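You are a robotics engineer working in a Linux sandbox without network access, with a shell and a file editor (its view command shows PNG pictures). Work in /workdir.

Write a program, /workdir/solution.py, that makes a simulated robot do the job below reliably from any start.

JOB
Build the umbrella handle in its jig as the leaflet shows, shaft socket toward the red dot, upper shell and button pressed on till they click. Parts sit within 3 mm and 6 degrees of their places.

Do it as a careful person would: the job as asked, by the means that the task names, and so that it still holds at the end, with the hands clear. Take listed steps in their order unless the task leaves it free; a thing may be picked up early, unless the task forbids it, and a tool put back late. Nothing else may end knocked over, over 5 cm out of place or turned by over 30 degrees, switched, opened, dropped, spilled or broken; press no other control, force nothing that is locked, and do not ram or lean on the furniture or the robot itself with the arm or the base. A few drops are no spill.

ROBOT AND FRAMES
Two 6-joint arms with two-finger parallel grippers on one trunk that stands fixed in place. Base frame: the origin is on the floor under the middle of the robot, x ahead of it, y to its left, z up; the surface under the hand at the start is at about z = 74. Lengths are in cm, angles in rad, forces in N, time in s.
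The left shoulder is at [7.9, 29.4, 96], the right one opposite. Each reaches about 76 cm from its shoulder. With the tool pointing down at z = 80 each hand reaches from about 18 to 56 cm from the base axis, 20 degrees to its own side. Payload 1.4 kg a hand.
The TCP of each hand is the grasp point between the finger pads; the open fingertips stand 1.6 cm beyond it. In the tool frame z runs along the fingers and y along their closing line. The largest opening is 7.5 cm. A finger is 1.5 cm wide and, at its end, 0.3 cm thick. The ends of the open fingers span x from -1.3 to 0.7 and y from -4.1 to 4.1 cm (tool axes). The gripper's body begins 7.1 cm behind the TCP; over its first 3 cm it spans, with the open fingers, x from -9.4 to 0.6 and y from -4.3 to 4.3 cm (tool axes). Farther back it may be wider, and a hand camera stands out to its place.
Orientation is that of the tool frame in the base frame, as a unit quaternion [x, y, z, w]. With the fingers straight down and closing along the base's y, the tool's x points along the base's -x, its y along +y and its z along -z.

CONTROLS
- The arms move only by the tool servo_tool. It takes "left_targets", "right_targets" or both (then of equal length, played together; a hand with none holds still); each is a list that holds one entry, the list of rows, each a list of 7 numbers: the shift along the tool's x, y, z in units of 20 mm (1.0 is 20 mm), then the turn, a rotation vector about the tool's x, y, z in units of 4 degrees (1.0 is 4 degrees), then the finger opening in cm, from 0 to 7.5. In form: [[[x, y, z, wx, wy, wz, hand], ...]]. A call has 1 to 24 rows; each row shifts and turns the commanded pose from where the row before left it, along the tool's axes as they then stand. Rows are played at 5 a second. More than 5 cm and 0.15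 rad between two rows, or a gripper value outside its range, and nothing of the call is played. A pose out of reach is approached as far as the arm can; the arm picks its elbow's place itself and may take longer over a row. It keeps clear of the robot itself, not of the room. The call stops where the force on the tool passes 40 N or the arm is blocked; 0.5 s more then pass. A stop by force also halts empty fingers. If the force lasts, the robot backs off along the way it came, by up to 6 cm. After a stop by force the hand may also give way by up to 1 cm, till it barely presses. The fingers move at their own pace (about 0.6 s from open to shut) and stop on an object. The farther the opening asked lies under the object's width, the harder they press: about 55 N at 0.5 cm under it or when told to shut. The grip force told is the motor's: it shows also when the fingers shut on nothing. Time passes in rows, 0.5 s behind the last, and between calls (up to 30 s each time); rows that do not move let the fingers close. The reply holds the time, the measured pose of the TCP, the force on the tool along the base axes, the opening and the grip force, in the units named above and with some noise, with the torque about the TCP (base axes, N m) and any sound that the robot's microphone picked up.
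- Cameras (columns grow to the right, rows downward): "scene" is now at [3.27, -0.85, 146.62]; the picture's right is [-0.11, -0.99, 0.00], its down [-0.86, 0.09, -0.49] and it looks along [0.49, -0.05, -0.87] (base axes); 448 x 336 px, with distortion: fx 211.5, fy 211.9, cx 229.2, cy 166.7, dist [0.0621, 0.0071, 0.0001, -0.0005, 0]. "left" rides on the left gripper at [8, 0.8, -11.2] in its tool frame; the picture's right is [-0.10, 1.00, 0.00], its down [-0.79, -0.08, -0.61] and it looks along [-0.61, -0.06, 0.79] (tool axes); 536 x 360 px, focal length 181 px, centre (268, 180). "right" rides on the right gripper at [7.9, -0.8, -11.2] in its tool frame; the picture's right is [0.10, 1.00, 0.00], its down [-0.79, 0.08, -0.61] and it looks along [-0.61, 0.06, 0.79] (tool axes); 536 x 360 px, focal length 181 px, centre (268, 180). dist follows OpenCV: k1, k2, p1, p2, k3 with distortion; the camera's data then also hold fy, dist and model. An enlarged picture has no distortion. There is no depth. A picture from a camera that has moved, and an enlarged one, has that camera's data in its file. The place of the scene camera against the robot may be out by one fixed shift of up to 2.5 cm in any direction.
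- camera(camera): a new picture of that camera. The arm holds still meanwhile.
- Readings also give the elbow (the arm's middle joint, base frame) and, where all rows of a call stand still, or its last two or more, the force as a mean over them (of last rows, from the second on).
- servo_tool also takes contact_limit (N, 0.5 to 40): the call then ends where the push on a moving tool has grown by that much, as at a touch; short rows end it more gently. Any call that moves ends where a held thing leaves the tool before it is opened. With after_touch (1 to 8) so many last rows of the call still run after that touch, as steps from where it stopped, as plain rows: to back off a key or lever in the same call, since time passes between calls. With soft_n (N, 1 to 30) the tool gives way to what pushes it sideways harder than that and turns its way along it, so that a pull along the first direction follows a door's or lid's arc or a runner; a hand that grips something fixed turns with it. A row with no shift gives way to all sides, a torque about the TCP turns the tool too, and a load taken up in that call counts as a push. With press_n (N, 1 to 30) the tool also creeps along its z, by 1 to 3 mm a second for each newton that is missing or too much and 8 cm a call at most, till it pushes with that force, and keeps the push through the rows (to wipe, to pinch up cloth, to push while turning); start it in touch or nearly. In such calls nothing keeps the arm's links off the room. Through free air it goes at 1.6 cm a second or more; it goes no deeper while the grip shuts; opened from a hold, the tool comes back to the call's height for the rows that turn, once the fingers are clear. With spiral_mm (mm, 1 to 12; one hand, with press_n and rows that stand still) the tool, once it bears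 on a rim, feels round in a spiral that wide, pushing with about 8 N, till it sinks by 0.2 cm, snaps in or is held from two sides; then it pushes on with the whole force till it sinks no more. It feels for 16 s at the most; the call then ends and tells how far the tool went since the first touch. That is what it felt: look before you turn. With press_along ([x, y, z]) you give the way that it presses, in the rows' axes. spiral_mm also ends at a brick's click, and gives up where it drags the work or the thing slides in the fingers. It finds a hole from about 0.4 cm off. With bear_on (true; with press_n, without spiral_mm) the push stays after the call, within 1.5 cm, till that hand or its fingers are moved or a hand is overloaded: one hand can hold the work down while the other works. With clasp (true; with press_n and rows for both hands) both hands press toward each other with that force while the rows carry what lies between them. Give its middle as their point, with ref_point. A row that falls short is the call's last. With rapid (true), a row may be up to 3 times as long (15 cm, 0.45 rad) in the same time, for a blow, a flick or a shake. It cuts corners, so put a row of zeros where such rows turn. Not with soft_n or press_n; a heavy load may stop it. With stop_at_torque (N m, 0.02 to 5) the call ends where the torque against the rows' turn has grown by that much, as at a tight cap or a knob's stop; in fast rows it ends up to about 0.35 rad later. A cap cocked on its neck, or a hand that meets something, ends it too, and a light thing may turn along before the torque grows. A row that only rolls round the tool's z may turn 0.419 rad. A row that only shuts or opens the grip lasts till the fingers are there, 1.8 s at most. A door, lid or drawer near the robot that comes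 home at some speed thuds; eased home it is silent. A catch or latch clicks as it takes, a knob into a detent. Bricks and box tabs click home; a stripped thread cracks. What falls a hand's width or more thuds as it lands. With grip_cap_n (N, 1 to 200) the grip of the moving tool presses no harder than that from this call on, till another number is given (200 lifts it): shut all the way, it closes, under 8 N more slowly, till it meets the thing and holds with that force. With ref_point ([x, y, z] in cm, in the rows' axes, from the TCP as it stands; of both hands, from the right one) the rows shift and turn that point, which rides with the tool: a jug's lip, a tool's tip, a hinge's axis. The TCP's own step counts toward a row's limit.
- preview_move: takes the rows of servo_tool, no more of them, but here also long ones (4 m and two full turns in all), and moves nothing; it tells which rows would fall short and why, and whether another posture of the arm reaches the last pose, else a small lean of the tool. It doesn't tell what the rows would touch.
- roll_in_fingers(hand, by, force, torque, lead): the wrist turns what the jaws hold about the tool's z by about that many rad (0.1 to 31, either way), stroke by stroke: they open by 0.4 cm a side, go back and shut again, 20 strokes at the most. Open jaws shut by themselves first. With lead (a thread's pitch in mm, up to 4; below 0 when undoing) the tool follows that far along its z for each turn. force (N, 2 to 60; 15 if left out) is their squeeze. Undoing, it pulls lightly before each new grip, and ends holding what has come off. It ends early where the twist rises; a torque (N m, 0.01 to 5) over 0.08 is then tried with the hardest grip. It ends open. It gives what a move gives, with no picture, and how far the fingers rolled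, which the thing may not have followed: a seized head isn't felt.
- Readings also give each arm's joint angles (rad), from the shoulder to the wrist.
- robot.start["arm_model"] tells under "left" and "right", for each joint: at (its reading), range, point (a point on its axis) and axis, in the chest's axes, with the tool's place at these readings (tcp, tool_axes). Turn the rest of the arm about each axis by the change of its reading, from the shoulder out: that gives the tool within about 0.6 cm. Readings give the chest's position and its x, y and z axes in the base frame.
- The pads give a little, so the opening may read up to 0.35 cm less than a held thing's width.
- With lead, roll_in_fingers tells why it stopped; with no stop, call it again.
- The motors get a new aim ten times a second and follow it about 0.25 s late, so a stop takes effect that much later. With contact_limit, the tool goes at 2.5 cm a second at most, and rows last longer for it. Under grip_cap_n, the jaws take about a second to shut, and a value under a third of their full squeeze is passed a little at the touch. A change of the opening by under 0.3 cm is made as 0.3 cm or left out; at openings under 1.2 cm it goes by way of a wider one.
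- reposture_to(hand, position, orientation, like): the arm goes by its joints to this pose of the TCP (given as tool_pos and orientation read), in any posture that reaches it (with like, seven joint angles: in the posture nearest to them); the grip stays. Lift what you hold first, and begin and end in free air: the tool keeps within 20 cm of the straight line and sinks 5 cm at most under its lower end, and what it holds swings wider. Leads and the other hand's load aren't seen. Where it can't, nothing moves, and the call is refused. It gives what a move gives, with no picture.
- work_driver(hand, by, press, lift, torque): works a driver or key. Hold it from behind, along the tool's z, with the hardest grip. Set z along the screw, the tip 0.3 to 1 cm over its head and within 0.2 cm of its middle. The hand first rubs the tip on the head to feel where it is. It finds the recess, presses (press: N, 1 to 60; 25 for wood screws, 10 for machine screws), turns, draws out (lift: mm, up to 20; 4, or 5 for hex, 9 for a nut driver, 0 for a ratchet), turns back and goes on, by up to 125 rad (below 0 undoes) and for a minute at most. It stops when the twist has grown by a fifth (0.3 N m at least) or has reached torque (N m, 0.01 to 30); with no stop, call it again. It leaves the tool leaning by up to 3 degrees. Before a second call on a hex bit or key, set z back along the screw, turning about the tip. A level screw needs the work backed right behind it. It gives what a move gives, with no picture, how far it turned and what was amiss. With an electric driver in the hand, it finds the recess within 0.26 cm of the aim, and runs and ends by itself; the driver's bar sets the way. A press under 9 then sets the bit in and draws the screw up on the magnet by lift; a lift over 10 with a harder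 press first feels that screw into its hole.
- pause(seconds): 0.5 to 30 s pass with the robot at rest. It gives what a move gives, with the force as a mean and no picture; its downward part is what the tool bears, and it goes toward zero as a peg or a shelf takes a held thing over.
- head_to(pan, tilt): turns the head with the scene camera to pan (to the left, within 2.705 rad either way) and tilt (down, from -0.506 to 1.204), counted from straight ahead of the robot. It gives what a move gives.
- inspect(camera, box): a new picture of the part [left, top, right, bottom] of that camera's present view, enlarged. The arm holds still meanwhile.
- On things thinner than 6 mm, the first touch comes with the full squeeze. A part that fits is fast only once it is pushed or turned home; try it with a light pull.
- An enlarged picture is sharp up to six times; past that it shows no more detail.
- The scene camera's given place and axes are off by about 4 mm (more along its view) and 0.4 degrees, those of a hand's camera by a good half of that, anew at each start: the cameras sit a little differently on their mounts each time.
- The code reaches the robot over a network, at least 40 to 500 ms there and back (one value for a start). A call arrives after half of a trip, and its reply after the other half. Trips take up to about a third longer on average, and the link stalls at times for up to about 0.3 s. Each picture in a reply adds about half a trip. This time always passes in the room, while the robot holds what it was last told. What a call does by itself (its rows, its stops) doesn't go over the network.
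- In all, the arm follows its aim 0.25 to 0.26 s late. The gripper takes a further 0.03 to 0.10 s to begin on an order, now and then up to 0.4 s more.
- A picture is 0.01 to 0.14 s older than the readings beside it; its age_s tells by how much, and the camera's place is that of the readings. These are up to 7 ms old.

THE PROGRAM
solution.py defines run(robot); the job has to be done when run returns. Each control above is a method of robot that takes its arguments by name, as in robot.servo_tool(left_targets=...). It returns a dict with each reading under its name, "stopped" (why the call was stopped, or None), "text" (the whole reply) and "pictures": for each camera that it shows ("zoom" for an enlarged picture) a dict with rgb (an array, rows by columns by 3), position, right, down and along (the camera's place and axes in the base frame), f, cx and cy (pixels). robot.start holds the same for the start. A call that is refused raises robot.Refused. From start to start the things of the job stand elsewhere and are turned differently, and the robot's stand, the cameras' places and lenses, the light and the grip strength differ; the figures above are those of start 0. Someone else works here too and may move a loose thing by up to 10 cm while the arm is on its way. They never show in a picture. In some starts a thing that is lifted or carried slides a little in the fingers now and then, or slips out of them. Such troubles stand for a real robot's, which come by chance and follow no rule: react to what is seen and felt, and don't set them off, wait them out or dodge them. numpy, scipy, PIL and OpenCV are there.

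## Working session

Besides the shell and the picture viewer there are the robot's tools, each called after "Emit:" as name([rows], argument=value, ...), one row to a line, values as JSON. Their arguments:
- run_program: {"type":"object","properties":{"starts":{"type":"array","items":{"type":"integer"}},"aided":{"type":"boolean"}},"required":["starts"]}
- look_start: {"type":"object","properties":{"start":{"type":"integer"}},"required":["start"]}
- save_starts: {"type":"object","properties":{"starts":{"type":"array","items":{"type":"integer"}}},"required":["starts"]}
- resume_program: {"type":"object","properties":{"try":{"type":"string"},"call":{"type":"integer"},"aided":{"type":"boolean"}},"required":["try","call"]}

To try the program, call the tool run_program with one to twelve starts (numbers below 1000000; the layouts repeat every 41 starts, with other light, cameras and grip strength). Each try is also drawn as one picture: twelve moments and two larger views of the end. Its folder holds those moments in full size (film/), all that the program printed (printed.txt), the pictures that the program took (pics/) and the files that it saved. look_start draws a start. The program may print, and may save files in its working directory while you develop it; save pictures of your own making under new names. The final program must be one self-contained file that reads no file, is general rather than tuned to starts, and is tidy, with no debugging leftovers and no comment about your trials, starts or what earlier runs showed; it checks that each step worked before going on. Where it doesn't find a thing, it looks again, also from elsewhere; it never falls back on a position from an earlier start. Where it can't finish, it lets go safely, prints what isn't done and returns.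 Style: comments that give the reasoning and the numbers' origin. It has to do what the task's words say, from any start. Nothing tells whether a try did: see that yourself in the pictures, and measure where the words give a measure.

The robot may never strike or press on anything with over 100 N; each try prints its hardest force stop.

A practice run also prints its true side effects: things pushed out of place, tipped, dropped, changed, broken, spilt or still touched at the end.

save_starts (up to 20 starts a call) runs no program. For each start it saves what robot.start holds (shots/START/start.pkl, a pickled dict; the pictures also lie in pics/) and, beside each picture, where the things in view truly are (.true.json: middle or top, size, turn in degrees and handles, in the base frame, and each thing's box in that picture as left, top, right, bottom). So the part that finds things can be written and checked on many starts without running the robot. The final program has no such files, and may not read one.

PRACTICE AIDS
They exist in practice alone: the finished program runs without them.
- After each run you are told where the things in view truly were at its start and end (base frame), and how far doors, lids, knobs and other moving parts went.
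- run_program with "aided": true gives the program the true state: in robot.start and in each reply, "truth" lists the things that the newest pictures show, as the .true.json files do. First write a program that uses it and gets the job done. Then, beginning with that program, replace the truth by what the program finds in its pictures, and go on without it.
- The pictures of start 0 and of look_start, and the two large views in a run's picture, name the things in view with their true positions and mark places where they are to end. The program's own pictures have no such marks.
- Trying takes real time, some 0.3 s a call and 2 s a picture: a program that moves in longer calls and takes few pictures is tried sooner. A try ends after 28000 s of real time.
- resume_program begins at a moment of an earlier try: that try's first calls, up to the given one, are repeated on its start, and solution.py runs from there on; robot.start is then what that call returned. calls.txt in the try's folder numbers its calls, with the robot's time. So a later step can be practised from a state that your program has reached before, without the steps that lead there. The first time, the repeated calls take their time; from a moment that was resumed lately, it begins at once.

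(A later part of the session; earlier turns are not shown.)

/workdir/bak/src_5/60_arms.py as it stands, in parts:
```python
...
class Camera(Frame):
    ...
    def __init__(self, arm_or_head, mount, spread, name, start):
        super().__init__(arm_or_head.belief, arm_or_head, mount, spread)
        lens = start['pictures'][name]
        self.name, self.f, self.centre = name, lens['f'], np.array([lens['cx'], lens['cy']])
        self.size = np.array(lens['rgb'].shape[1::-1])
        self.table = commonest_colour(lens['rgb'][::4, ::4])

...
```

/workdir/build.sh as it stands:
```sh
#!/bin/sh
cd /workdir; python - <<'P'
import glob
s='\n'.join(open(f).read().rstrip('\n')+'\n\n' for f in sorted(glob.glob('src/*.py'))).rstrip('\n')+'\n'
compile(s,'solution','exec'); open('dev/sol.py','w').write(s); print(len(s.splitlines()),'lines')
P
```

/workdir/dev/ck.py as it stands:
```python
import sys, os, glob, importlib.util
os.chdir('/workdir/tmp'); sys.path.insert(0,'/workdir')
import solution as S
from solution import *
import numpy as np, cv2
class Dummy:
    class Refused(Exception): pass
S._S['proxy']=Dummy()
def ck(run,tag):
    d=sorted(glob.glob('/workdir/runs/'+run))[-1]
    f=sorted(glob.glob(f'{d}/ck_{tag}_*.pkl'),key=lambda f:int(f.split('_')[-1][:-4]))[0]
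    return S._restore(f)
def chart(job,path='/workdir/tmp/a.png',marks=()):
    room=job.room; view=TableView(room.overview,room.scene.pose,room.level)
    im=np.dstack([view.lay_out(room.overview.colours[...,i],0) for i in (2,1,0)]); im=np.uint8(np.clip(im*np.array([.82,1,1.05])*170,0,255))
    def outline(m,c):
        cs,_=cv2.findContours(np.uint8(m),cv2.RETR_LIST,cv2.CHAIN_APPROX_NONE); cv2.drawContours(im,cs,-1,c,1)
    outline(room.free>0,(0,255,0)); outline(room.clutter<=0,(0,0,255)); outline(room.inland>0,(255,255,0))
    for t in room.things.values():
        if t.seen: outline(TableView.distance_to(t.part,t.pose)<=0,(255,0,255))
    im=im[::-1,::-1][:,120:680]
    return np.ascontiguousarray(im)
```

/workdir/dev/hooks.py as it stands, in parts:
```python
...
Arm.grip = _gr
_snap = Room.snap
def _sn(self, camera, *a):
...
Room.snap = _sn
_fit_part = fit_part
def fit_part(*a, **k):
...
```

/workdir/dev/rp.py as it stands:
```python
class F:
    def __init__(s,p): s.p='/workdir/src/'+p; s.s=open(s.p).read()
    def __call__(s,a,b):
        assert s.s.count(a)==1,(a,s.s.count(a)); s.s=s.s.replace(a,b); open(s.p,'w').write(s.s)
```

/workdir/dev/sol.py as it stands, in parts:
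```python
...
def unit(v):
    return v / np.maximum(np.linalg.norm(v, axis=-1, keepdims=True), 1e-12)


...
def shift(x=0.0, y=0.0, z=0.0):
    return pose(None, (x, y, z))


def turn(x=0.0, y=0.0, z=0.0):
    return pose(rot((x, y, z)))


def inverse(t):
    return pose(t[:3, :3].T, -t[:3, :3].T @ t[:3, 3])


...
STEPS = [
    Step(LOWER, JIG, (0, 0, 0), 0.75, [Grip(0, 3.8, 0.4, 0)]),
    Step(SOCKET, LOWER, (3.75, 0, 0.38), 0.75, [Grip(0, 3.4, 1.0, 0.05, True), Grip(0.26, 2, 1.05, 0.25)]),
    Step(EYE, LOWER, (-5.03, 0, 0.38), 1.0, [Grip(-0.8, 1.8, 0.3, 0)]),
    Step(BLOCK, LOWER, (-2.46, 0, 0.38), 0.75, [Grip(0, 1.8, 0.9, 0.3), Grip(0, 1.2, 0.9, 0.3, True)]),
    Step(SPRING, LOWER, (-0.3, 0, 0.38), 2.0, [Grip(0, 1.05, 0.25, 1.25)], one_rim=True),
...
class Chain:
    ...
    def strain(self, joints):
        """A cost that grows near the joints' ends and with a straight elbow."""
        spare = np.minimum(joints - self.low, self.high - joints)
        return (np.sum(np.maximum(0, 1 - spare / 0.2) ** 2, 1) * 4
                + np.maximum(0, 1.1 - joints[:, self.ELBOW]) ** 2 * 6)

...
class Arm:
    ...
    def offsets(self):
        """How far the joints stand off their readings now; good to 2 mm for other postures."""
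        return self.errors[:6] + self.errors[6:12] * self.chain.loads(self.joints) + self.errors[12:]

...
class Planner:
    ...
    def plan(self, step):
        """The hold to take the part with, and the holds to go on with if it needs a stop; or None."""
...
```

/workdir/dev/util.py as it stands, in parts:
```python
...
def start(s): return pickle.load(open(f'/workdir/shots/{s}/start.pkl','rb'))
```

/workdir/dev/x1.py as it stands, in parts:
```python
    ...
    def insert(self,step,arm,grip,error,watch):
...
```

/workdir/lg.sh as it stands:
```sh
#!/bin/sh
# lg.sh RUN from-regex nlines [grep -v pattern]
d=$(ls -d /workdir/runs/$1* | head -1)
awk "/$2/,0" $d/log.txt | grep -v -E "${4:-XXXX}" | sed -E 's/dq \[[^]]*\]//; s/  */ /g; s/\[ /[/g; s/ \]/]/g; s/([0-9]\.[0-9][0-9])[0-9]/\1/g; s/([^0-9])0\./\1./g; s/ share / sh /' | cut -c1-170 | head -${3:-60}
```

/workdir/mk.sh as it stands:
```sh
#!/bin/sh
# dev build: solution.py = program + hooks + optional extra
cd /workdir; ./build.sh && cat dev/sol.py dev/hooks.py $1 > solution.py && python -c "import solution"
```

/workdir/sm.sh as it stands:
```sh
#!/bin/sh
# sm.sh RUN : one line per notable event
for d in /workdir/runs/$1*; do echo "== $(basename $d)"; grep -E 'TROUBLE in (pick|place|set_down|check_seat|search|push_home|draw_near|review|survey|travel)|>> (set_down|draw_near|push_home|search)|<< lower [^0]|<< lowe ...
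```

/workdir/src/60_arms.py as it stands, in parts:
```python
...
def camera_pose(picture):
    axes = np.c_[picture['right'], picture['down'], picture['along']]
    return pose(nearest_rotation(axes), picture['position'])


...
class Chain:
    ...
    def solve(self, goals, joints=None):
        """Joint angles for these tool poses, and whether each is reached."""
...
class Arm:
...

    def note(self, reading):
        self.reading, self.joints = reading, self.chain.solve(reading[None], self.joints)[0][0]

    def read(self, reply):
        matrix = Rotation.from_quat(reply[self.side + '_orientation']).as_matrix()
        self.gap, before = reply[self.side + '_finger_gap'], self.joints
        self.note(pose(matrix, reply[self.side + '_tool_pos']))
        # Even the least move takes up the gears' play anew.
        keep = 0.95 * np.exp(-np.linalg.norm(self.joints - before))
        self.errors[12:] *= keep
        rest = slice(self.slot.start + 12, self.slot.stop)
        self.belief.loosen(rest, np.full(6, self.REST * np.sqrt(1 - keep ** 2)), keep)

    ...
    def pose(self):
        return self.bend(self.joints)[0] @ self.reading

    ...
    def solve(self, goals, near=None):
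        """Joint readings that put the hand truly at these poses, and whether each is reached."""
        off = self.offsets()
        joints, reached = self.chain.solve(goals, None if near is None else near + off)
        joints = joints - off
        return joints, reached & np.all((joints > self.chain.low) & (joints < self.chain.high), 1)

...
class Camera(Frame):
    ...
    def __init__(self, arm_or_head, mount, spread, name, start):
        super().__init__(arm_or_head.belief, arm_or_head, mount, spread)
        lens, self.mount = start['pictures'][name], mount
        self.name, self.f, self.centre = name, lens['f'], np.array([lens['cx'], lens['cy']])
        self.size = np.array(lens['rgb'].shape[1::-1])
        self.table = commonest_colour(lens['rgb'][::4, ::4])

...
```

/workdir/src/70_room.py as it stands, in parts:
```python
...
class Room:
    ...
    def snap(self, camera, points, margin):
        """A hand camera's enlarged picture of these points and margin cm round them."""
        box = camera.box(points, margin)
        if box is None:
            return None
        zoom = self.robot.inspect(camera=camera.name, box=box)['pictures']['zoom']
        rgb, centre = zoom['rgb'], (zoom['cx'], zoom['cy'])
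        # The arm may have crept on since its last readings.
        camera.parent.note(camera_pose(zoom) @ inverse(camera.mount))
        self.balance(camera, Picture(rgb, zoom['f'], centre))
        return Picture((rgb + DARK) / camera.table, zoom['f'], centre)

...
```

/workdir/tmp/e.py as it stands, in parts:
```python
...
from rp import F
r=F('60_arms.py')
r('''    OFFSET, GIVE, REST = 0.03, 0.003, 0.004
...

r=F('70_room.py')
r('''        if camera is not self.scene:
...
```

```bash
cd /workdir; python - <<'P'
import sys; sys.path.insert(0,'dev')
from rp import F
r=F('60_arms.py')
r('''    def note(self, reading):
        self.reading, self.joints = reading, self.chain.solve(reading[None], self.joints)[0][0]

''','')
r('''        self.note(pose(matrix, reply[self.side + '_tool_pos']))
''','''        self.reading = pose(matrix, reply[self.side + '_tool_pos'])
        self.joints = self.chain.solve(self.reading[None], before)[0][0]
''')
r("lens, self.mount = start['pictures'][name], mount","lens = start['pictures'][name]")
r=F('70_room.py')
r('''        # The arm may have crept on since its last readings.
        camera.parent.note(camera_pose(zoom) @ inverse(camera.mount))
''','')
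s=open('dev/hooks.py').read()
a=s.index('_snap = Room.snap'); b=s.index('_fit_part = fit_part')
open('dev/hooks.py','w').write(s[:a]+s[b:])
P
grep -h -A3 -B3 'left the tool' runs/029*/log.txt | cut -c1-260 | head -40; grep -h STOP runs/029*/log.txt | cut -c1-300
```

```text
[ 329   726.9] #180 left  lock block   ok  sup 0.88 col 0.52 share 0.57 chi   4.4 d 16 off [-0.02   0.089  0.1  ] [ 2.5 -0.3  0.8] 
[ 329   726.9] >> place lock block left
[ 329   726.9] >> travel left [51.2  8.7 80.5]
[ 331   737.6]     servo_tool left {} STOP stopped in row 6 (left hand): the held thing left the tool; the commanded pose is now the measured one ['stopped in row 6 (left hand): the held thing left the tool; the commanded pose is now the measured one'] pos [42
[ 331   737.6] << TROUBLE in travel the left arm was stopped: stopped in row 6 (left hand): the held thing left the tool; the commanded pose is now the measured one
[ 331   737.6] << TROUBLE in place the left arm was stopped: stopped in row 6 (left hand): the held thing left the tool; the commanded pose is now the measured one
[ 331   737.6] >> recover lock block
[ 332   739.6]  gl l [41.27  4.3  81.23] r-a [-0.11 -0.02  0.  ] dq [ 2 -3  5 -2  0 -1] F None gap 0.5 
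[ 333   742.4]  gl l [41.29  4.31 83.2 ] r-a [-0.1   0.01 -0.55] dq [ 1 13 -1  0  0  1] F [-0.63, 0.74, -0.37] gap 0.3 
--
[ 574  1305.6] #308 left  upper shell  ok  sup 0.97 col 0.61 share 0.88 chi   0.9 d 15 off [-0.057  0.017  0.062] [0.6 0.2 0.2] 
[ 574  1305.6] >> place upper shell left
[ 574  1305.6] >> travel left [53.3  7.6 80.9]
[ 575  1309.8]     servo_tool left {} STOP stopped in row 8 (left hand): the held thing left the tool; the commanded pose is now the measured one ['stopped in row 8 (left hand): the held thing left the tool; the commanded pose is now the measured one'] pos [44
[ 575  1309.8] << TROUBLE in travel the left arm was stopped: stopped in row 8 (left hand): the held thing left the tool; the commanded pose is now the measured one
[ 575  1309.8] << TROUBLE in place the left arm was stopped: stopped in row 8 (left hand): the held thing left the tool; the commanded pose is now the measured one
[ 575  1309.8] >> recover upper shell
[ 575  1309.8] >> search upper shell
[ 575  1309.8] >> scan upper shell
[ 331   737.6]     servo_tool left {} STOP stopped in row 6 (left hand): the held thing left the tool; the commanded pose is now the measured one ['stopped in row 6 (left hand): the held thing left the tool; the commanded pose is now the measured one'] pos [42.59, 3.21, 81.1] F [-1.4, 0.3, -0.6] gap
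[ 575  1309.8]     servo_tool left {} STOP stopped in row 8 (left hand): the held thing left the tool; the commanded pose is now the measured one ['stopped in row 8 (left hand): the held thing left the tool; the commanded pose is now the measured one'] pos [44.52, -0.08, 83.35] F [-1.7, 0.5, -0.5] g
[ 128   265.4]     servo_tool right {} STOP stopped in row 5 (right hand): the force on the tool passed its limit at 40 N (the readings are from after the stop); the commanded pose is now the measured one ['stops so far: 1, the hardest at 40 N', 'stopped in row 5 (right hand): the force on the tool 
[ 130   268.8]     servo_tool right {} STOP stopped in row 6 (right hand): the force on the tool passed its limit at 40 N (the readings are from after the stop); the commanded pose is now the measured one ['stops so far: 2, the hardest at 40 N', 'stopped in row 6 (right hand): the force on the tool 
```

```bash
cd /workdir; d=runs/029_start37; grep -n -B14 -A14 'stops so far: 1' $d/log.txt | cut -c1-330 | sed -E 's/  */ /g'
```

```text
179-[ 119 246.2] >> plan shaft socket
180-[ 119 246.2] >> pick shaft socket right w3.4 grip pitch 45 cost 1.8
181-[ 119 246.2] >> travel right [ 66.9 -10.8 80.5]
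182-[ 122 257.5] grip 4.8 gap 4.84 moved [-0.1 0.08 -0.08]
183-[ 123 257.5] crept [ 0.021 0.037 -0.063] [ 0.01 0.09 -0.02]
184-[ 123 257.5] #043 right shaft socket ok sup 0.91 col 0.92 share 1.00 chi 9.9 d 16 off [0.716 0.961 0.126] [ 0.7 -0.3 -0.6] 
185-[ 123 257.5] >> is_reversed right shaft socket
186-[ 124 257.5] way shaft socket 0.96
187-[ 124 257.5] way shaft socket 0.77
188-[ 124 257.5] << is_reversed False
189-[ 125 261.8] gl r [ 67.65 -10.11 78.59] r-a [-0.12 0.15 -0.02] dq [ 3 -3 4 2 3 -4] F [-5.67, -1.23, 0.2] gap 4.84 
190-[ 126 261.8] crept [ 0.015 0.038 -0.104] [ 0.09 -0.02 -0.11]
191-[ 126 261.8] #044 right shaft socket BAD sup 0.54 col 0.67 share 1.00 chi 9.3 d 15 off [ 0.496 -0.091 0.203] [ 0.2 -0.2 -0.3] 
192-[ 127 261.8] #045 right shaft socket ok sup 0.90 col 0.91 share 1.00 chi 7.2 d 15 off [0.505 0.538 0.006] [-0.5 0.1 -0. ] 
193:[ 128 265.4] servo_tool right {} STOP stopped in row 5 (right hand): the force on the tool passed its limit at 40 N (the readings are from after the stop); the commanded pose is now the measured one ['stops so far: 1, the hardest at 40 N', 'stopped in row 5 (right hand): the force on the tool passed its limit at 40 N (
194-[ 128 265.4] << TROUBLE in pick the right arm was stopped: stopped in row 5 (right hand): the force on the tool passed its limit at 40 N (the readings are from after the stop); the commanded pose is now the measured one
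195-[ 128 265.4] >> recover shaft socket
196:[ 129 266.6] servo_tool right {} ['stops so far: 1, the hardest at 40 N'] pos [69.11, -10.24, 79.41] F [-4.5, -1.4, 0.7] gap 4.84 0.0
197-[ 129 266.6] gl r [ 67.74 -10.05 78.18] r-a [ 0.58 -0.05 2. ] dq [ 0 -52 12 -27 8 -1] F None gap 4.84 
198-[ 130 268.8] servo_tool right {} STOP stopped in row 6 (right hand): the force on the tool passed its limit at 40 N (the readings are from after the stop); the commanded pose is now the measured one ['stops so far: 2, the hardest at 40 N', 'stopped in row 6 (right hand): the force on the tool passed its limit at 40 N (
199-[ 130 268.8] << TROUBLE in recover the right arm was stopped: stopped in row 6 (right hand): the force on the tool passed its limit at 40 N (the readings are from after the stop); the commanded pose is now the measured one
200-[ 130 268.8] >> recover shaft socket
201-[ 131 270.2] servo_tool right {} ['stops so far: 2, the hardest at 40 N'] pos [68.18, -10.53, 79.84] F [0.6, 0.4, 0.4] gap 4.84 0.1
202-[ 131 270.2] gl r [ 66.81 -10.35 78.69] r-a [0.72 0.06 1.84] dq [ -1 -35 18 -24 -1 0] F None gap 4.84 
203-[ 132 272.9] servo_tool right {} ['stops so far: 2, the hardest at 40 N'] pos [66.73, -10.77, 80.0] F [-13.22, -2.46, -0.41] gap 4.84 0.1
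204-[ 132 272.9] gl r [ 65.32 -10.62 78.96] r-a [-0.73 -0.18 -0.5 ] dq [ 0 -31 24 -15 -1 0] F [-13.22, -2.46, -0.41] gap 4.84 
205-[ 132 272.9] >> plan shaft socket
206-[ 132 272.9] >> pick shaft socket right w3.4 LOOSE pitch 49 cost 5.5
207-[ 132 272.9] >> travel right [ 66.4 -12.5 78.5]
208-[ 133 282.4] servo_tool right {} ['stops so far: 2, the hardest at 40 N'] pos [68.12, -12.46, 80.59] F [5.88, 1.13, -0.8] gap 4.84 0.1
209-[ 134 284.3] servo_tool right {} ['stops so far: 2, the hardest at 40 N'] pos [67.89, -12.43, 80.67] F [-0.45, -0.36, -1.23] gap 4.84 0.1
210-[ 134 284.3] grip 4.8 gap 4.84 moved [-0.23 0.03 0.08]
```

```bash
cd /workdir; d=runs/029_start37; sed -n '120,135p' $d/calls.txt | cut -c1-400; ./mk.sh; cat > tmp/t1.py <<'P'
import sys; sys.path.insert(0,'/workdir/dev')
from ck import *
job=ck('029_start37',1)
arm=job.arms[1]; print('offsets',arm.offsets(), arm.chain.low, arm.chain.high)
step=STEPS[1]; hold,on=job.planner.plan(step); th=job.things[step.part]
print(hold.cost, th.pose[:3,3])
arm.chain.low[2]=0.2
for out in (0,0.5,1,1.5,2,2.5,3):
    g=th.pose@hold.hand; o=unit(g[:2,3]-arm.chain.foot); g=shift(*out*o,0)@g
    j,r=arm.solve(g[None]); print(out,g[:3,3],j,r, arm.chain.strain(j))
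P
python tmp/t1.py
```

```text
120 253.8 s servo_tool
121 255.6 s servo_tool
122 257.5 s servo_tool
123 257.9 s inspect
124 259.0 s inspect
125 261.8 s servo_tool
126 262.3 s inspect
127 263.1 s inspect
128 265.4 s servo_tool
129 266.6 s servo_tool
130 268.8 s servo_tool
131 270.2 s servo_tool
132 272.9 s servo_tool
133 282.4 s servo_tool
134 284.3 s servo_tool
135 285.0 s inspect
2287 lines
offsets [0. 0. 0. 0. 0. 0.] [-2.583 -1.536  0.45  -1.536  0.035 -2.059] [3.019 2.059 3.054 1.536 3.107 2.059]Traceback (most recent call last):
  File "/workdir/tmp/t1.py", line 6, in <module>
    print(hold.cost, th.pose[:3,3])
          ^^^^^^^^^
AttributeError: 'NoneType' object has no attribute 'cost'
```

```bash
cd /workdir; d=runs/029_start37; ./sm.sh 029_start37; ./lg.sh 029_start37 'CHECKPOINT 1' 45
```

```text
== 029_start37
36 |0|
77 |1|;77 draw_near shaft socket right [73.9 -8.1 77.2];128 servo_tool right {} STOP stopped in row 5 (right hand): the force on the tool passed its limit at 40 N (th;128 pick the right arm was stopped: stopped in row 5 (right hand): the force on the tool passed its limit at 4;130 servo_tool right {} STOP stopped in row 6 (right hand): the force on the tool passed its limit at 40 N (th;153 set_down shaft socket right;168 lower 0.43
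216 |2|;236 set_down strap eye right;249 lower 0.33
315 |3|
362 |4|
414 |5|
470 |6|;491 set_down upper shell right;504 lower 0.35;562 snap@11N
568 |7|;618 push_home button;647 lower 0.9;653 snap@1N;
[77 147.8] CHECKPOINT 1 77
[77 147.8] >> install shaft socket
[77 147.8] >> plan shaft socket
[77 147.8] >> draw_near shaft socket right [73.9 -8.1 77.2]
[80 167.5] >> travel right [73.9 -8.1 80.2]
[84 184.8] grip 3.0 gap 2.99 moved [.07 . .07]
[85 184.8] crept [-.01 -.08 -.09] [-.17 .13 .05]
[85 184.8] #030 right shaft socket ok sup .91 col .55 sh .90 chi 2.4 d 15 off [.97 1.33 1.65] [3.2 -1.4 -1.] 
[86 194.6] servo_tool right {'grip_cap_n': 40} [] pos [73.69, -8.29, 79.85] F [.76, .39, -.81] gap .0 38.5
[86 194.6] grip 0 gap .0 moved [-.13 -.06 -.44]
[87 197.2] gl r [74.1 -7.93 78.23] r-a [-.03 -.07 .09] F [-4.15, -1.38, 1.03] gap .0 
[88 197.2] crept [-.03 -.11 -.10] [-.15 .2 .05]
[88 197.2] #031 right shaft socket ok sup .84 col .81 sh 1.00 chi 1.3 d 14 off [.10 -. -.06] [.7 .2 .6] 
[89 199.7] gl r [74.3 -7.77 78.34] r-a [.1 -.02 .38] F [-5.48, -2.08, 1.92] gap .0 
[90 199.7] crept [-.03 -.07 -.11] [-.12 .18 .08]
[90 199.7] #032 right shaft socket ok sup .89 col .79 sh 1.00 chi 1.4 d 14 off [-.05 .04 .04] [.2 .1 .1] 
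[91 202.4] gl r [74.25 -7.88 78.04] r-a [.13 -.06 .34] F [-2.81, -1.53, 1.52] gap .0 
[92 202.4] crept [-.03 -.07 -.09] [-.06 .2 .08]
[92 202.4] #033 right shaft socket ok sup .88 col .75 sh 1.00 chi .5 d 14 off [.04 -.04 .00] [. . -.1] 
[93 204.8] gl r [74.27 -7.75 78.07] r-a [.21 .01 .6] F [.25, -.05, .85] gap .0 
[94 204.8] crept [-.01 -.07 -.09] [-.1 .24 .02]
[94 204.8] #034 right shaft socket ok sup .90 col .79 sh 1.00 chi .2 d 14 off [-.00 -.00 -.02] [. . -.] 
[95 207.6] gl r [74.13 -7.91 77.64] r-a [.14 -.08 .35] F [.87, .47, -.06] gap .0 
[96 207.6] crept [.22 -.06 -.11] [-.13 .24 .]
[96 207.6] #035 right shaft socket ok sup .90 col .74 sh 1.00 chi .7 d 14 off [-.05 .04 -.02] [. . .1] 
[97 210.0] gl r [74.16 -7.9 77.58] r-a [.12 .07 .49] F [-1.6, -.55, .1] gap .0 
[98 210.0] crept [-.03 -.08 -.09] [-.2 .21 .12]
[98 210.0] #036 right shaft socket ok sup .86 col .71 sh 1.00 chi 5.7 d 14 off [.19 -.17 .04] [. -. -.2] 
[99 212.4] gl r [74.12 -7.72 77.53] r-a [.11 .15 .48] F [-1.74, -.5, .65] gap .0 
[100 212.4] crept [-.03 -.11 -.06] [-.2 .11 .06]
[100 212.4] #037 right shaft socket ok sup .88 col .74 sh 1.00 chi .2 d 14 off [.01 -.01 -.00] [. . -.] 
[101 215.2] gl r [74.14 -7.8 77.52] r-a [.13 .15 .46] F [-.89, .18, .29] gap .0 
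[102 215.2] crept [.00 -.1 -.10] [-.16 .25 -.]
[102 215.2] #038 right shaft socket ok sup .74 col .74 sh 1.00 chi .3 d 14 off [.04 -.02 .01] [. -. -.] 
[103 217.6] gl r [74.12 -7.81 77.48] r-a [.1 .19 .44] F [-.65, .1, .58] gap .0 
[104 217.6] crept [-.04 -.09 -.06] [-.12 .21 .02]
[104 217.6] #039 right shaft socket ok sup .89 col .75 sh 1.00 chi .1 d 14 off [-.00 -.00 -.01] [. . -.] 
[105 220.0] gl r [74.13 -7.88 77.39] r-a [.1 .16 .55] F [-1.73, -.27, .73] gap .0 
[106 220.0] crept [-.02 -.09 -.08] [-.09 .2 .03]
[106 220.0] #040 right shaft socket ok sup .79 col .71 sh 1.00 chi .3 d 14 off [.02 -.00 -.] [. -. -.] 
[107 222.7] gl r [74.04 -8.01 76.98] r-a [.01 .04 .36] F [-3.19, -.75, 1.16] gap .0 
[108 222.7] crept [-.01 -.10 -.09] [-.04 .23 .1]
[108 222.7] #041 right shaft socket ok sup .79 col .67 sh 1.00 chi .3 d 14 off [.03 -.03 .00] [-. -. -.] 
[109 225.2] gl r [74.14 -7.88 76.82] r-a [.03 .09 .42] F [-3.49, -.81, 1.08] gap .0 
[110 226.8] gl r [74.14 -7.96 76.72] r-a [.1 .05 .53] F [-2.77, -.81, 1.34] gap .0 
```

```bash
cd /workdir; cat > tmp/t1.py <<'P'
import sys; sys.path.insert(0,'/workdir/dev')
from ck import *
job=ck('029_start37',2)
arm=job.arms[1]; print('offsets',arm.offsets())
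arm.chain.low[2]=0.2
for p,pitch in (((69.11,-10.24,79.41),45),((68.18,-10.53,79.84),45),((66.73,-10.77,80),45)):
  for yaw in (0,20,40):
    g=shift(*p)@turn(z=np.radians(yaw))@turn(y=np.pi-np.radians(pitch+3))
    j,r=arm.chain.solve(g[None]); print(p,yaw,j,r)
P
python tmp/t1.py; ./lg.sh 029_start37 '^. 132 ' 40 'crept'
```

```text
offsets [ 0.011  0.021 -0.03   0.073  0.023 -0.029]
(69.11, -10.24, 79.41) 0 [[0.353 1.264 0.748 0.323 1.83  0.242]] [ True]
(69.11, -10.24, 79.41) 20 [[ 0.296  1.221  0.841  0.242  1.531 -0.035]] [ True]
(69.11, -10.24, 79.41) 40 [[ 0.241  1.299  0.672  0.386  1.236 -0.318]] [ True]
(68.18, -10.53, 79.84) 0 [[0.354 1.191 0.878 0.267 1.831 0.242]] [ True]
(68.18, -10.53, 79.84) 20 [[ 0.296  1.156  0.955  0.194  1.531 -0.036]] [ True]
(68.18, -10.53, 79.84) 40 [[ 0.24   1.218  0.818  0.322  1.235 -0.319]] [ True]
(66.73, -10.77, 80) 0 [[0.359 1.109 1.035 0.193 1.835 0.246]] [ True]
(66.73, -10.77, 80) 20 [[ 0.299  1.08   1.1    0.124  1.534 -0.033]] [ True]
(66.73, -10.77, 80) 40 [[ 0.242  1.129  0.991  0.238  1.237 -0.317]] [ True]
[132 272.9] servo_tool right {} ['stops so far: 2, the hardest at 40 N'] pos [66.73, -10.77, 80.0] F [-13.22, -2.46, -.41] gap 4.84 .1
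[132 272.9] gl r [65.32 -10.62 78.96] r-a [-.73 -.18 -.5] F [-13.22, -2.46, -.41] gap 4.84 
[132 272.9] >> plan shaft socket
[132 272.9] >> pick shaft socket right w3.4 LOOSE pitch 49 cost 5.5
[132 272.9] >> travel right [66.4 -12.5 78.5]
[133 282.4] servo_tool right {} ['stops so far: 2, the hardest at 40 N'] pos [68.12, -12.46, 80.59] F [5.88, 1.13, -.8] gap 4.84 .1
[134 284.3] servo_tool right {} ['stops so far: 2, the hardest at 40 N'] pos [67.89, -12.43, 80.67] F [-.45, -.36, -1.23] gap 4.84 .1
[134 284.3] grip 4.8 gap 4.84 moved [-.23 .03 .08]
[135 284.3] #046 right shaft socket BAD sup .41 col .69 sh 1.00 chi 21.1 d 18 off [-1.62 .21 -.10] [-. .4 .7] 
[136 284.3] #047 right shaft socket ok sup .96 col .81 sh 1.00 chi 24.0 d 17 off [-1.61 -.53 .16] [1.6 -.4 8.7] 
[136 284.3] >> is_reversed right shaft socket
[137 284.3] way shaft socket .92
[137 284.3] way shaft socket .79
[137 284.3] << is_reversed False
[138 290.2] servo_tool right {} ['stops so far: 2, the hardest at 40 N'] pos [67.56, -11.24, 79.48] F [-1.85, -.51, .24] gap 4.84 .1
[138 290.2] gl r [66.69 -11.21 78.37] r-a [.33 .03 1.] F [-1.85, -.51, .24] gap 4.84 
[139 290.2] #048 right shaft socket ok sup .95 col .76 sh 1.00 chi 1.3 d 16 off [-.11 .04 -.11] [-. .3 .1] 
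[140 293.4] servo_tool right {} ['stops so far: 2, the hardest at 40 N'] pos [68.34, -10.12, 78.32] F [-6.58, -1.18, .39] gap 4.84 .1
[140 293.4] gl r [67.51 -10.2 77.28] r-a [.34 -.08 1.07] F [-6.58, -1.18, .39] gap 4.84 
[141 293.4] #049 right shaft socket ok sup .87 col .71 sh 1.00 chi 2.7 d 15 off [-.19 .17 -.03] [-.1 .1 .2] 
[142 296.3] servo_tool right {} ['stops so far: 2, the hardest at 40 N'] pos [68.26, -9.81, 77.48] F [-.2, -.32, .6] gap 4.84 .1
[142 296.3] gl r [67.54 -10.08 76.45] r-a [.45 -.11 1.21] F [-.2, -.32, .6] gap 4.84 
[143 296.3] #050 right shaft socket ok sup .91 col .49 sh 1.00 chi .5 d 15 off [-.02 .04 -.00] [.1 -. .] 
[144 299.3] servo_tool right {} ['stops so far: 2, the hardest at 40 N'] pos [68.03, -9.74, 76.82] F [3.33, .0, .3] gap 4.84 .2
[144 299.3] gl r [67.31 -10.02 75.79] r-a [.3 -.15 .83] F [3.33, .0, .3] gap 4.84 
[145 299.3] #051 right shaft socket ok sup .94 col .46 sh 1.00 chi .4 d 15 off [-.02 .03 .01] [-.1 -. .] 
[146 302.1] servo_tool right {} ['stops so far: 2, the hardest at 40 N'] pos [68.04, -9.7, 76.95] F [-3.02, -.78, .09] gap 4.84 .1
[146 302.1] gl r [67.32 -9.99 75.9] r-a [.23 -.19 .72] F [-3.02, -.78, .09] gap 4.84 
[147 302.1] #052 right shaft socket ok sup .98 col .45 sh 1.00 chi 1.2 d 15 off [-.07 .01 -.00] [-.1 .1 .1] 
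[148 304.8] servo_tool right {} ['stops so far: 2, the hardest at 40 N'] pos [68.1, -9.62, 77.14] F [-2.6, -.69, .22] gap 4.84 .0
[148 304.8] gl r [67.39 -9.92 76.1] r-a [.24 -.17 .78] F [-2.6, -.69, .22] gap 4.84 
[149 304.8] #053 right shaft socket ok sup .89 col .46 sh 1.00 chi .2 d 15 off [.00 .01 .] [-. -. .] 
[150 308.0] servo_tool right {'grip_cap_n': 40} ['stops so far: 2, the hardest at 40 N'] pos [68.13, -9.76, 77.52] F [1.3, .18, -.1] gap 3.36 35.4
[150 308.0] grip 2.4 gap 3.36 moved [.08 -.07 .33]
[151 309.4] servo_tool right {} ['stops so far: 2, the hardest at 40 N'] pos [68.36, -9.74, 78.24] F [-1.5, -.8, -.9] gap 3.36 36.1
[151 309.4] gl r [67.63 -9.99 77.18] r-a [.04 -.04 .32] F None gap 3.36 
[152 311.5] servo_tool right {} ['stops so far: 2, the hardest at 40 N'] pos [68.32, -9.76, 79.61] F [.78, .27, -.79] gap 3.36 35.5
[152 311.5] gl r [67.58 -9.98 78.55] r-a [-. -.06 .19] F [.78, .27, -.79] gap 3.36 
[153 311.5] #054 right shaft socket ok sup .94 col .40 sh .95 chi .2 d 15 off [-.01 -.04 .03] [-.1 -.3 .1] 
[153 311.5] >> set_down shaft socket right
```

```bash
cd /workdir; d=runs/029_start37; grep STOP $d/log.txt | sed -E 's/.*\] pos/pos/'; ls $d | head -30; grep -n 'stop' $d/printed.txt | head; ls $d/film
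```

```text
pos [68.34, -10.25, 77.01] F [4.3, 0.9, -2.3] gap 4.84 0.1
pos [67.27, -10.65, 77.6] F [6.8, 1.7, -2.1] gap 4.84 0.1
calls.txt
ck_0_36.pkl
ck_1_77.pkl
ck_2_216.pkl
ck_3_315.pkl
ck_4_362.pkl
ck_5_414.pkl
ck_6_470.pkl
ck_7_568.pkl
film
film.png
log.txt
ov
pics
printed.txt
solution.py
1:shaft socket: the right arm was stopped: stopped in row 5 (right hand): the force on the tool passed its limit at 40 N (the readings are from after the stop); the commanded pose is now the measured one
2:shaft socket: the right arm was stopped: stopped in row 6 (right hand): the force on the tool passed its limit at 40 N (the readings are from after the stop); the commanded pose is now the measured one
00_0s.png
01_44s.png
02_90s.png
03_137s.png
04_205s.png
05_284s.png
06_449s.png
07_631s.png
08_827s.png
09_968s.png
10_1140s.png
11_1304s.png
```

```bash
cd /workdir; cat > dev/x7.py <<'P'
def _custom(robot):
    st=robot.start
    print({k:v for k,v in st.items() if k.startswith('right') or k=='clock'})
    R=Rotation.from_quat(st['right_orientation']).as_matrix()
    d=R.T@np.array([0.5,0.3,-1.9])
    for i in range(10):
        rep=robot.servo_tool(right_targets=[[[*(d/8/2).tolist(),0,0,0,4.8],[0,0,0,0,0,0,4.8]]])
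        print(i,rep['right_tool_pos'],rep['right_joint angles'],rep['right_ft_force'],rep['right_elbow'],rep['stopped'])
    print(rep['text'])
P
./mk.sh dev/x7.py
```

```text
2287 lines
```

Emit:
resume_program(try="029_start37", call=125)

```text
start 37: the program ran to its end; ended at 273 s after 10 calls; force stops 1, the hardest at 40 N; side effects: none; picture: runs/031_start37/film.png
truly, at the start (base frame, cm): blue lower shell middle [47.4, 18.9, 75.2], turned -115.0 degrees; cream shaft socket middle [74.8, -8.4, 75.0], turned -30.0 degrees; steel spring middle [30.3, 9.2, 74.4], turned -80.0 degrees; white catch middle [43.6, 6.4, 74.5], turned -3.0 degrees; yellow lock block middle [36.2, 11.9, 74.8], turned -133.0 degrees; black strap eye middle [56.4, -17.6, 74.5], turned -125.0 degrees; blue upper shell middle [59.6, -7.8, 75.0], turned -177.0 degrees; red button middle [37.1, 16.5, 74.6], turned -136.0 degrees; leaflet middle [75.2, 23.9, 87.3], turned -47.0 degrees
truly, at the end (base frame, cm): blue lower shell middle [58.4, 10.9, 76.2], turned -45.0 degrees; cream shaft socket middle [69.3, -8.9, 75.0], turned -49.0 degrees; steel spring middle [30.3, 9.2, 74.4], turned -80.0 degrees; white catch middle [43.6, 6.4, 74.5], turned -3.0 degrees; yellow lock block middle [36.2, 11.9, 74.8], turned -133.0 degrees; black strap eye middle [56.4, -17.6, 74.5], turned -125.0 degrees; blue upper shell middle [59.6, -7.8, 75.0], turned -177.0 degrees; red button middle [37.1, 16.5, 74.6], turned -136.0 degrees; yellow parts box middle [80.6, -19.8, 76.0], turned -48.0 degrees; blue parts box middle [73.5, -26.9, 76.0], turned -41.0 degrees; green parts box middle [87.7, -12.7, 76.0], turned -43.0 degrees; leaflet middle [75.2, 23.9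, 87.3], turned -47.0 degrees; small brown carton left wall middle [95.1, -34.3, 74.9], turned to 2.0 degrees (shut 90.0, open 0.0); small brown carton left bottom flap middle [88.7, -40.6, 74.9], turned to 0.0 degrees (shut 90.0, open 0.0); small brown carton left top flap middle [101.5, -27.9, 74.9], turned to 0.0 degrees (shut 90.0, open 0.0); small brown carton front bottom flap middle [90.9, -43.4, 74.2], turned to 0.0 degrees (shut 90.0, open 0.0)
truly, parts that move: light switch rocker turns from -7 (shut) to 7 (open) degrees: 7 at the start, 7 to 7 on the way, 7 at the end; small brown carton left bottom flap turns from 90 (shut) to 0 (open) degrees: 0 at the start, 0 to 0 on the way, 0 at the end; small brown carton front bottom flap turns from 90 (shut) to 0 (open) degrees: 0 at the start, 0 to 0 on the way, 0 at the end; small brown carton left wall turns from 90 (shut) to 0 (open) degrees: 2 at the start, 2 to 2 on the way, 2 at the end; small brown carton left top flap turns from 90 (shut) to 0 (open) degrees: 0 at the start, 0 to 0 on the way, 0 at the end
5.64, -0.98, 0.05], 'right_torque': [0.01, -0.02, 0.0], 'right_finger_gap': 4.84, 'right_gripper_force': 0.0, 'right_joint angles': [0.218, 1.389, 0.0, 0.471, 0.546, 1.1, -0.483], 'right_elbow': [33.29, -23.99, 100.79], "right joints allow a turn about the tool's z of": [0.175, -1.571]}
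0 [69.07, -10.18, 79.63] [0.218, 1.396, 0.0, 0.461, 0.548, 1.1, -0.483] [-13.4, -2.9, 0.5] [33.32, -24.01, 100.6] None
1 [69.03, -10.18, 79.01] [0.218, 1.408, 0.0, 0.461, 0.538, 1.1, -0.476] [4.7, 0.6, 0.8] [33.42, -23.9, 100.3] None
2 [69.38, -10.09, 79.47] [0.218, 1.405, 0.0, 0.459, 0.525, 1.1, -0.476] [-2.6, -1.2, -0.2] [33.41, -23.91, 100.38] None
3 [68.84, -10.2, 78.21] [0.218, 1.422, 0.0, 0.459, 0.538, 1.1, -0.475] [-5.4, -1.3, 0.7] [33.4, -23.91, 99.89] None
4 [68.4, -10.29, 77.24] [0.218, 1.417, 0.0, 0.497, 0.52, 1.1, -0.476] [-26.2, -5.3, 1.6] [33.4, -23.91, 100.0] None
5 [68.3, -10.56, 76.56] [0.213, 1.424, 0.0, 0.511, 0.508, 1.093, -0.478] [8.4, 1.8, -2.1] [33.49, -24.11, 99.91] stopped in row 2 (right hand): the force on the tool passed its limit at 40 N (the readings are from after the stop); the commanded pose is now the measured one
6 [68.24, -10.59, 75.88] [0.213, 1.438, 0.0, 0.508, 0.503, 1.093, -0.478] [6.8, 1.6, -1.3] [33.47, -24.11, 99.49] None
7 [68.72, -10.52, 76.75] [0.211, 1.426, 0.0, 0.51, 0.489, 1.093, -0.478] [1.9, 0.2, 0.7] [33.5, -24.09, 99.79] None
8 [68.76, -10.47, 76.73] [0.213, 1.428, 0.0, 0.508, 0.487, 1.093, -0.478] [-5.8, -1.0, 0.7] [33.5, -24.09, 99.79] None
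9 [69.02, -10.37, 76.75] [0.213, 1.449, 0.0, 0.464, 0.499, 1.093, -0.478] [1.2, -0.4, -1.0] [33.6, -24.0, 99.19] None
clock: 272.9
left_tool_pos: [15.07, 52.9, 101.14]
left_orientation: [-0.555, 0.831, 0.008, 0.027]
left_ft_force: [0.3, -1.0, 0.1]
left_torque: [0.03, 0.03, 0.02]
left_finger_gap: 5.13
left_gripper_force: 0.1
left_joint angles: [-1.201, 0.026, 0.0, 1.667, 1.396, 1.553, -0.023]
left_elbow: [7.0, 32.51, 122.39]
right_tool_pos: [69.02, -10.37, 76.75]
right_orientation: [-0.387, 0.826, 0.173, 0.372]
right_ft_force: [1.2, -0.4, -1.0]
right_torque: [-0.01, -0.02, 0.02]
right_finger_gap: 4.84
right_gripper_force: 0.2
right_joint angles: [0.213, 1.449, 0.0, 0.464, 0.499, 1.093, -0.478]
right_elbow: [33.6, -24.0, 99.19]
right joints allow a turn about the tool's z of: [0.0, -1.571]
chest position: [-0.0, -0.0, 96.0]
chest axes: [[1.0, 0.0, 0.0], [0.0, 1.0, 0.0], [0.0, 0.0, 1.0]]
head pan, tilt: [0.063, 1.014]
stops so far: 1, the hardest at 40 N
calls 10 clock 273 real 8 cpu 1
```

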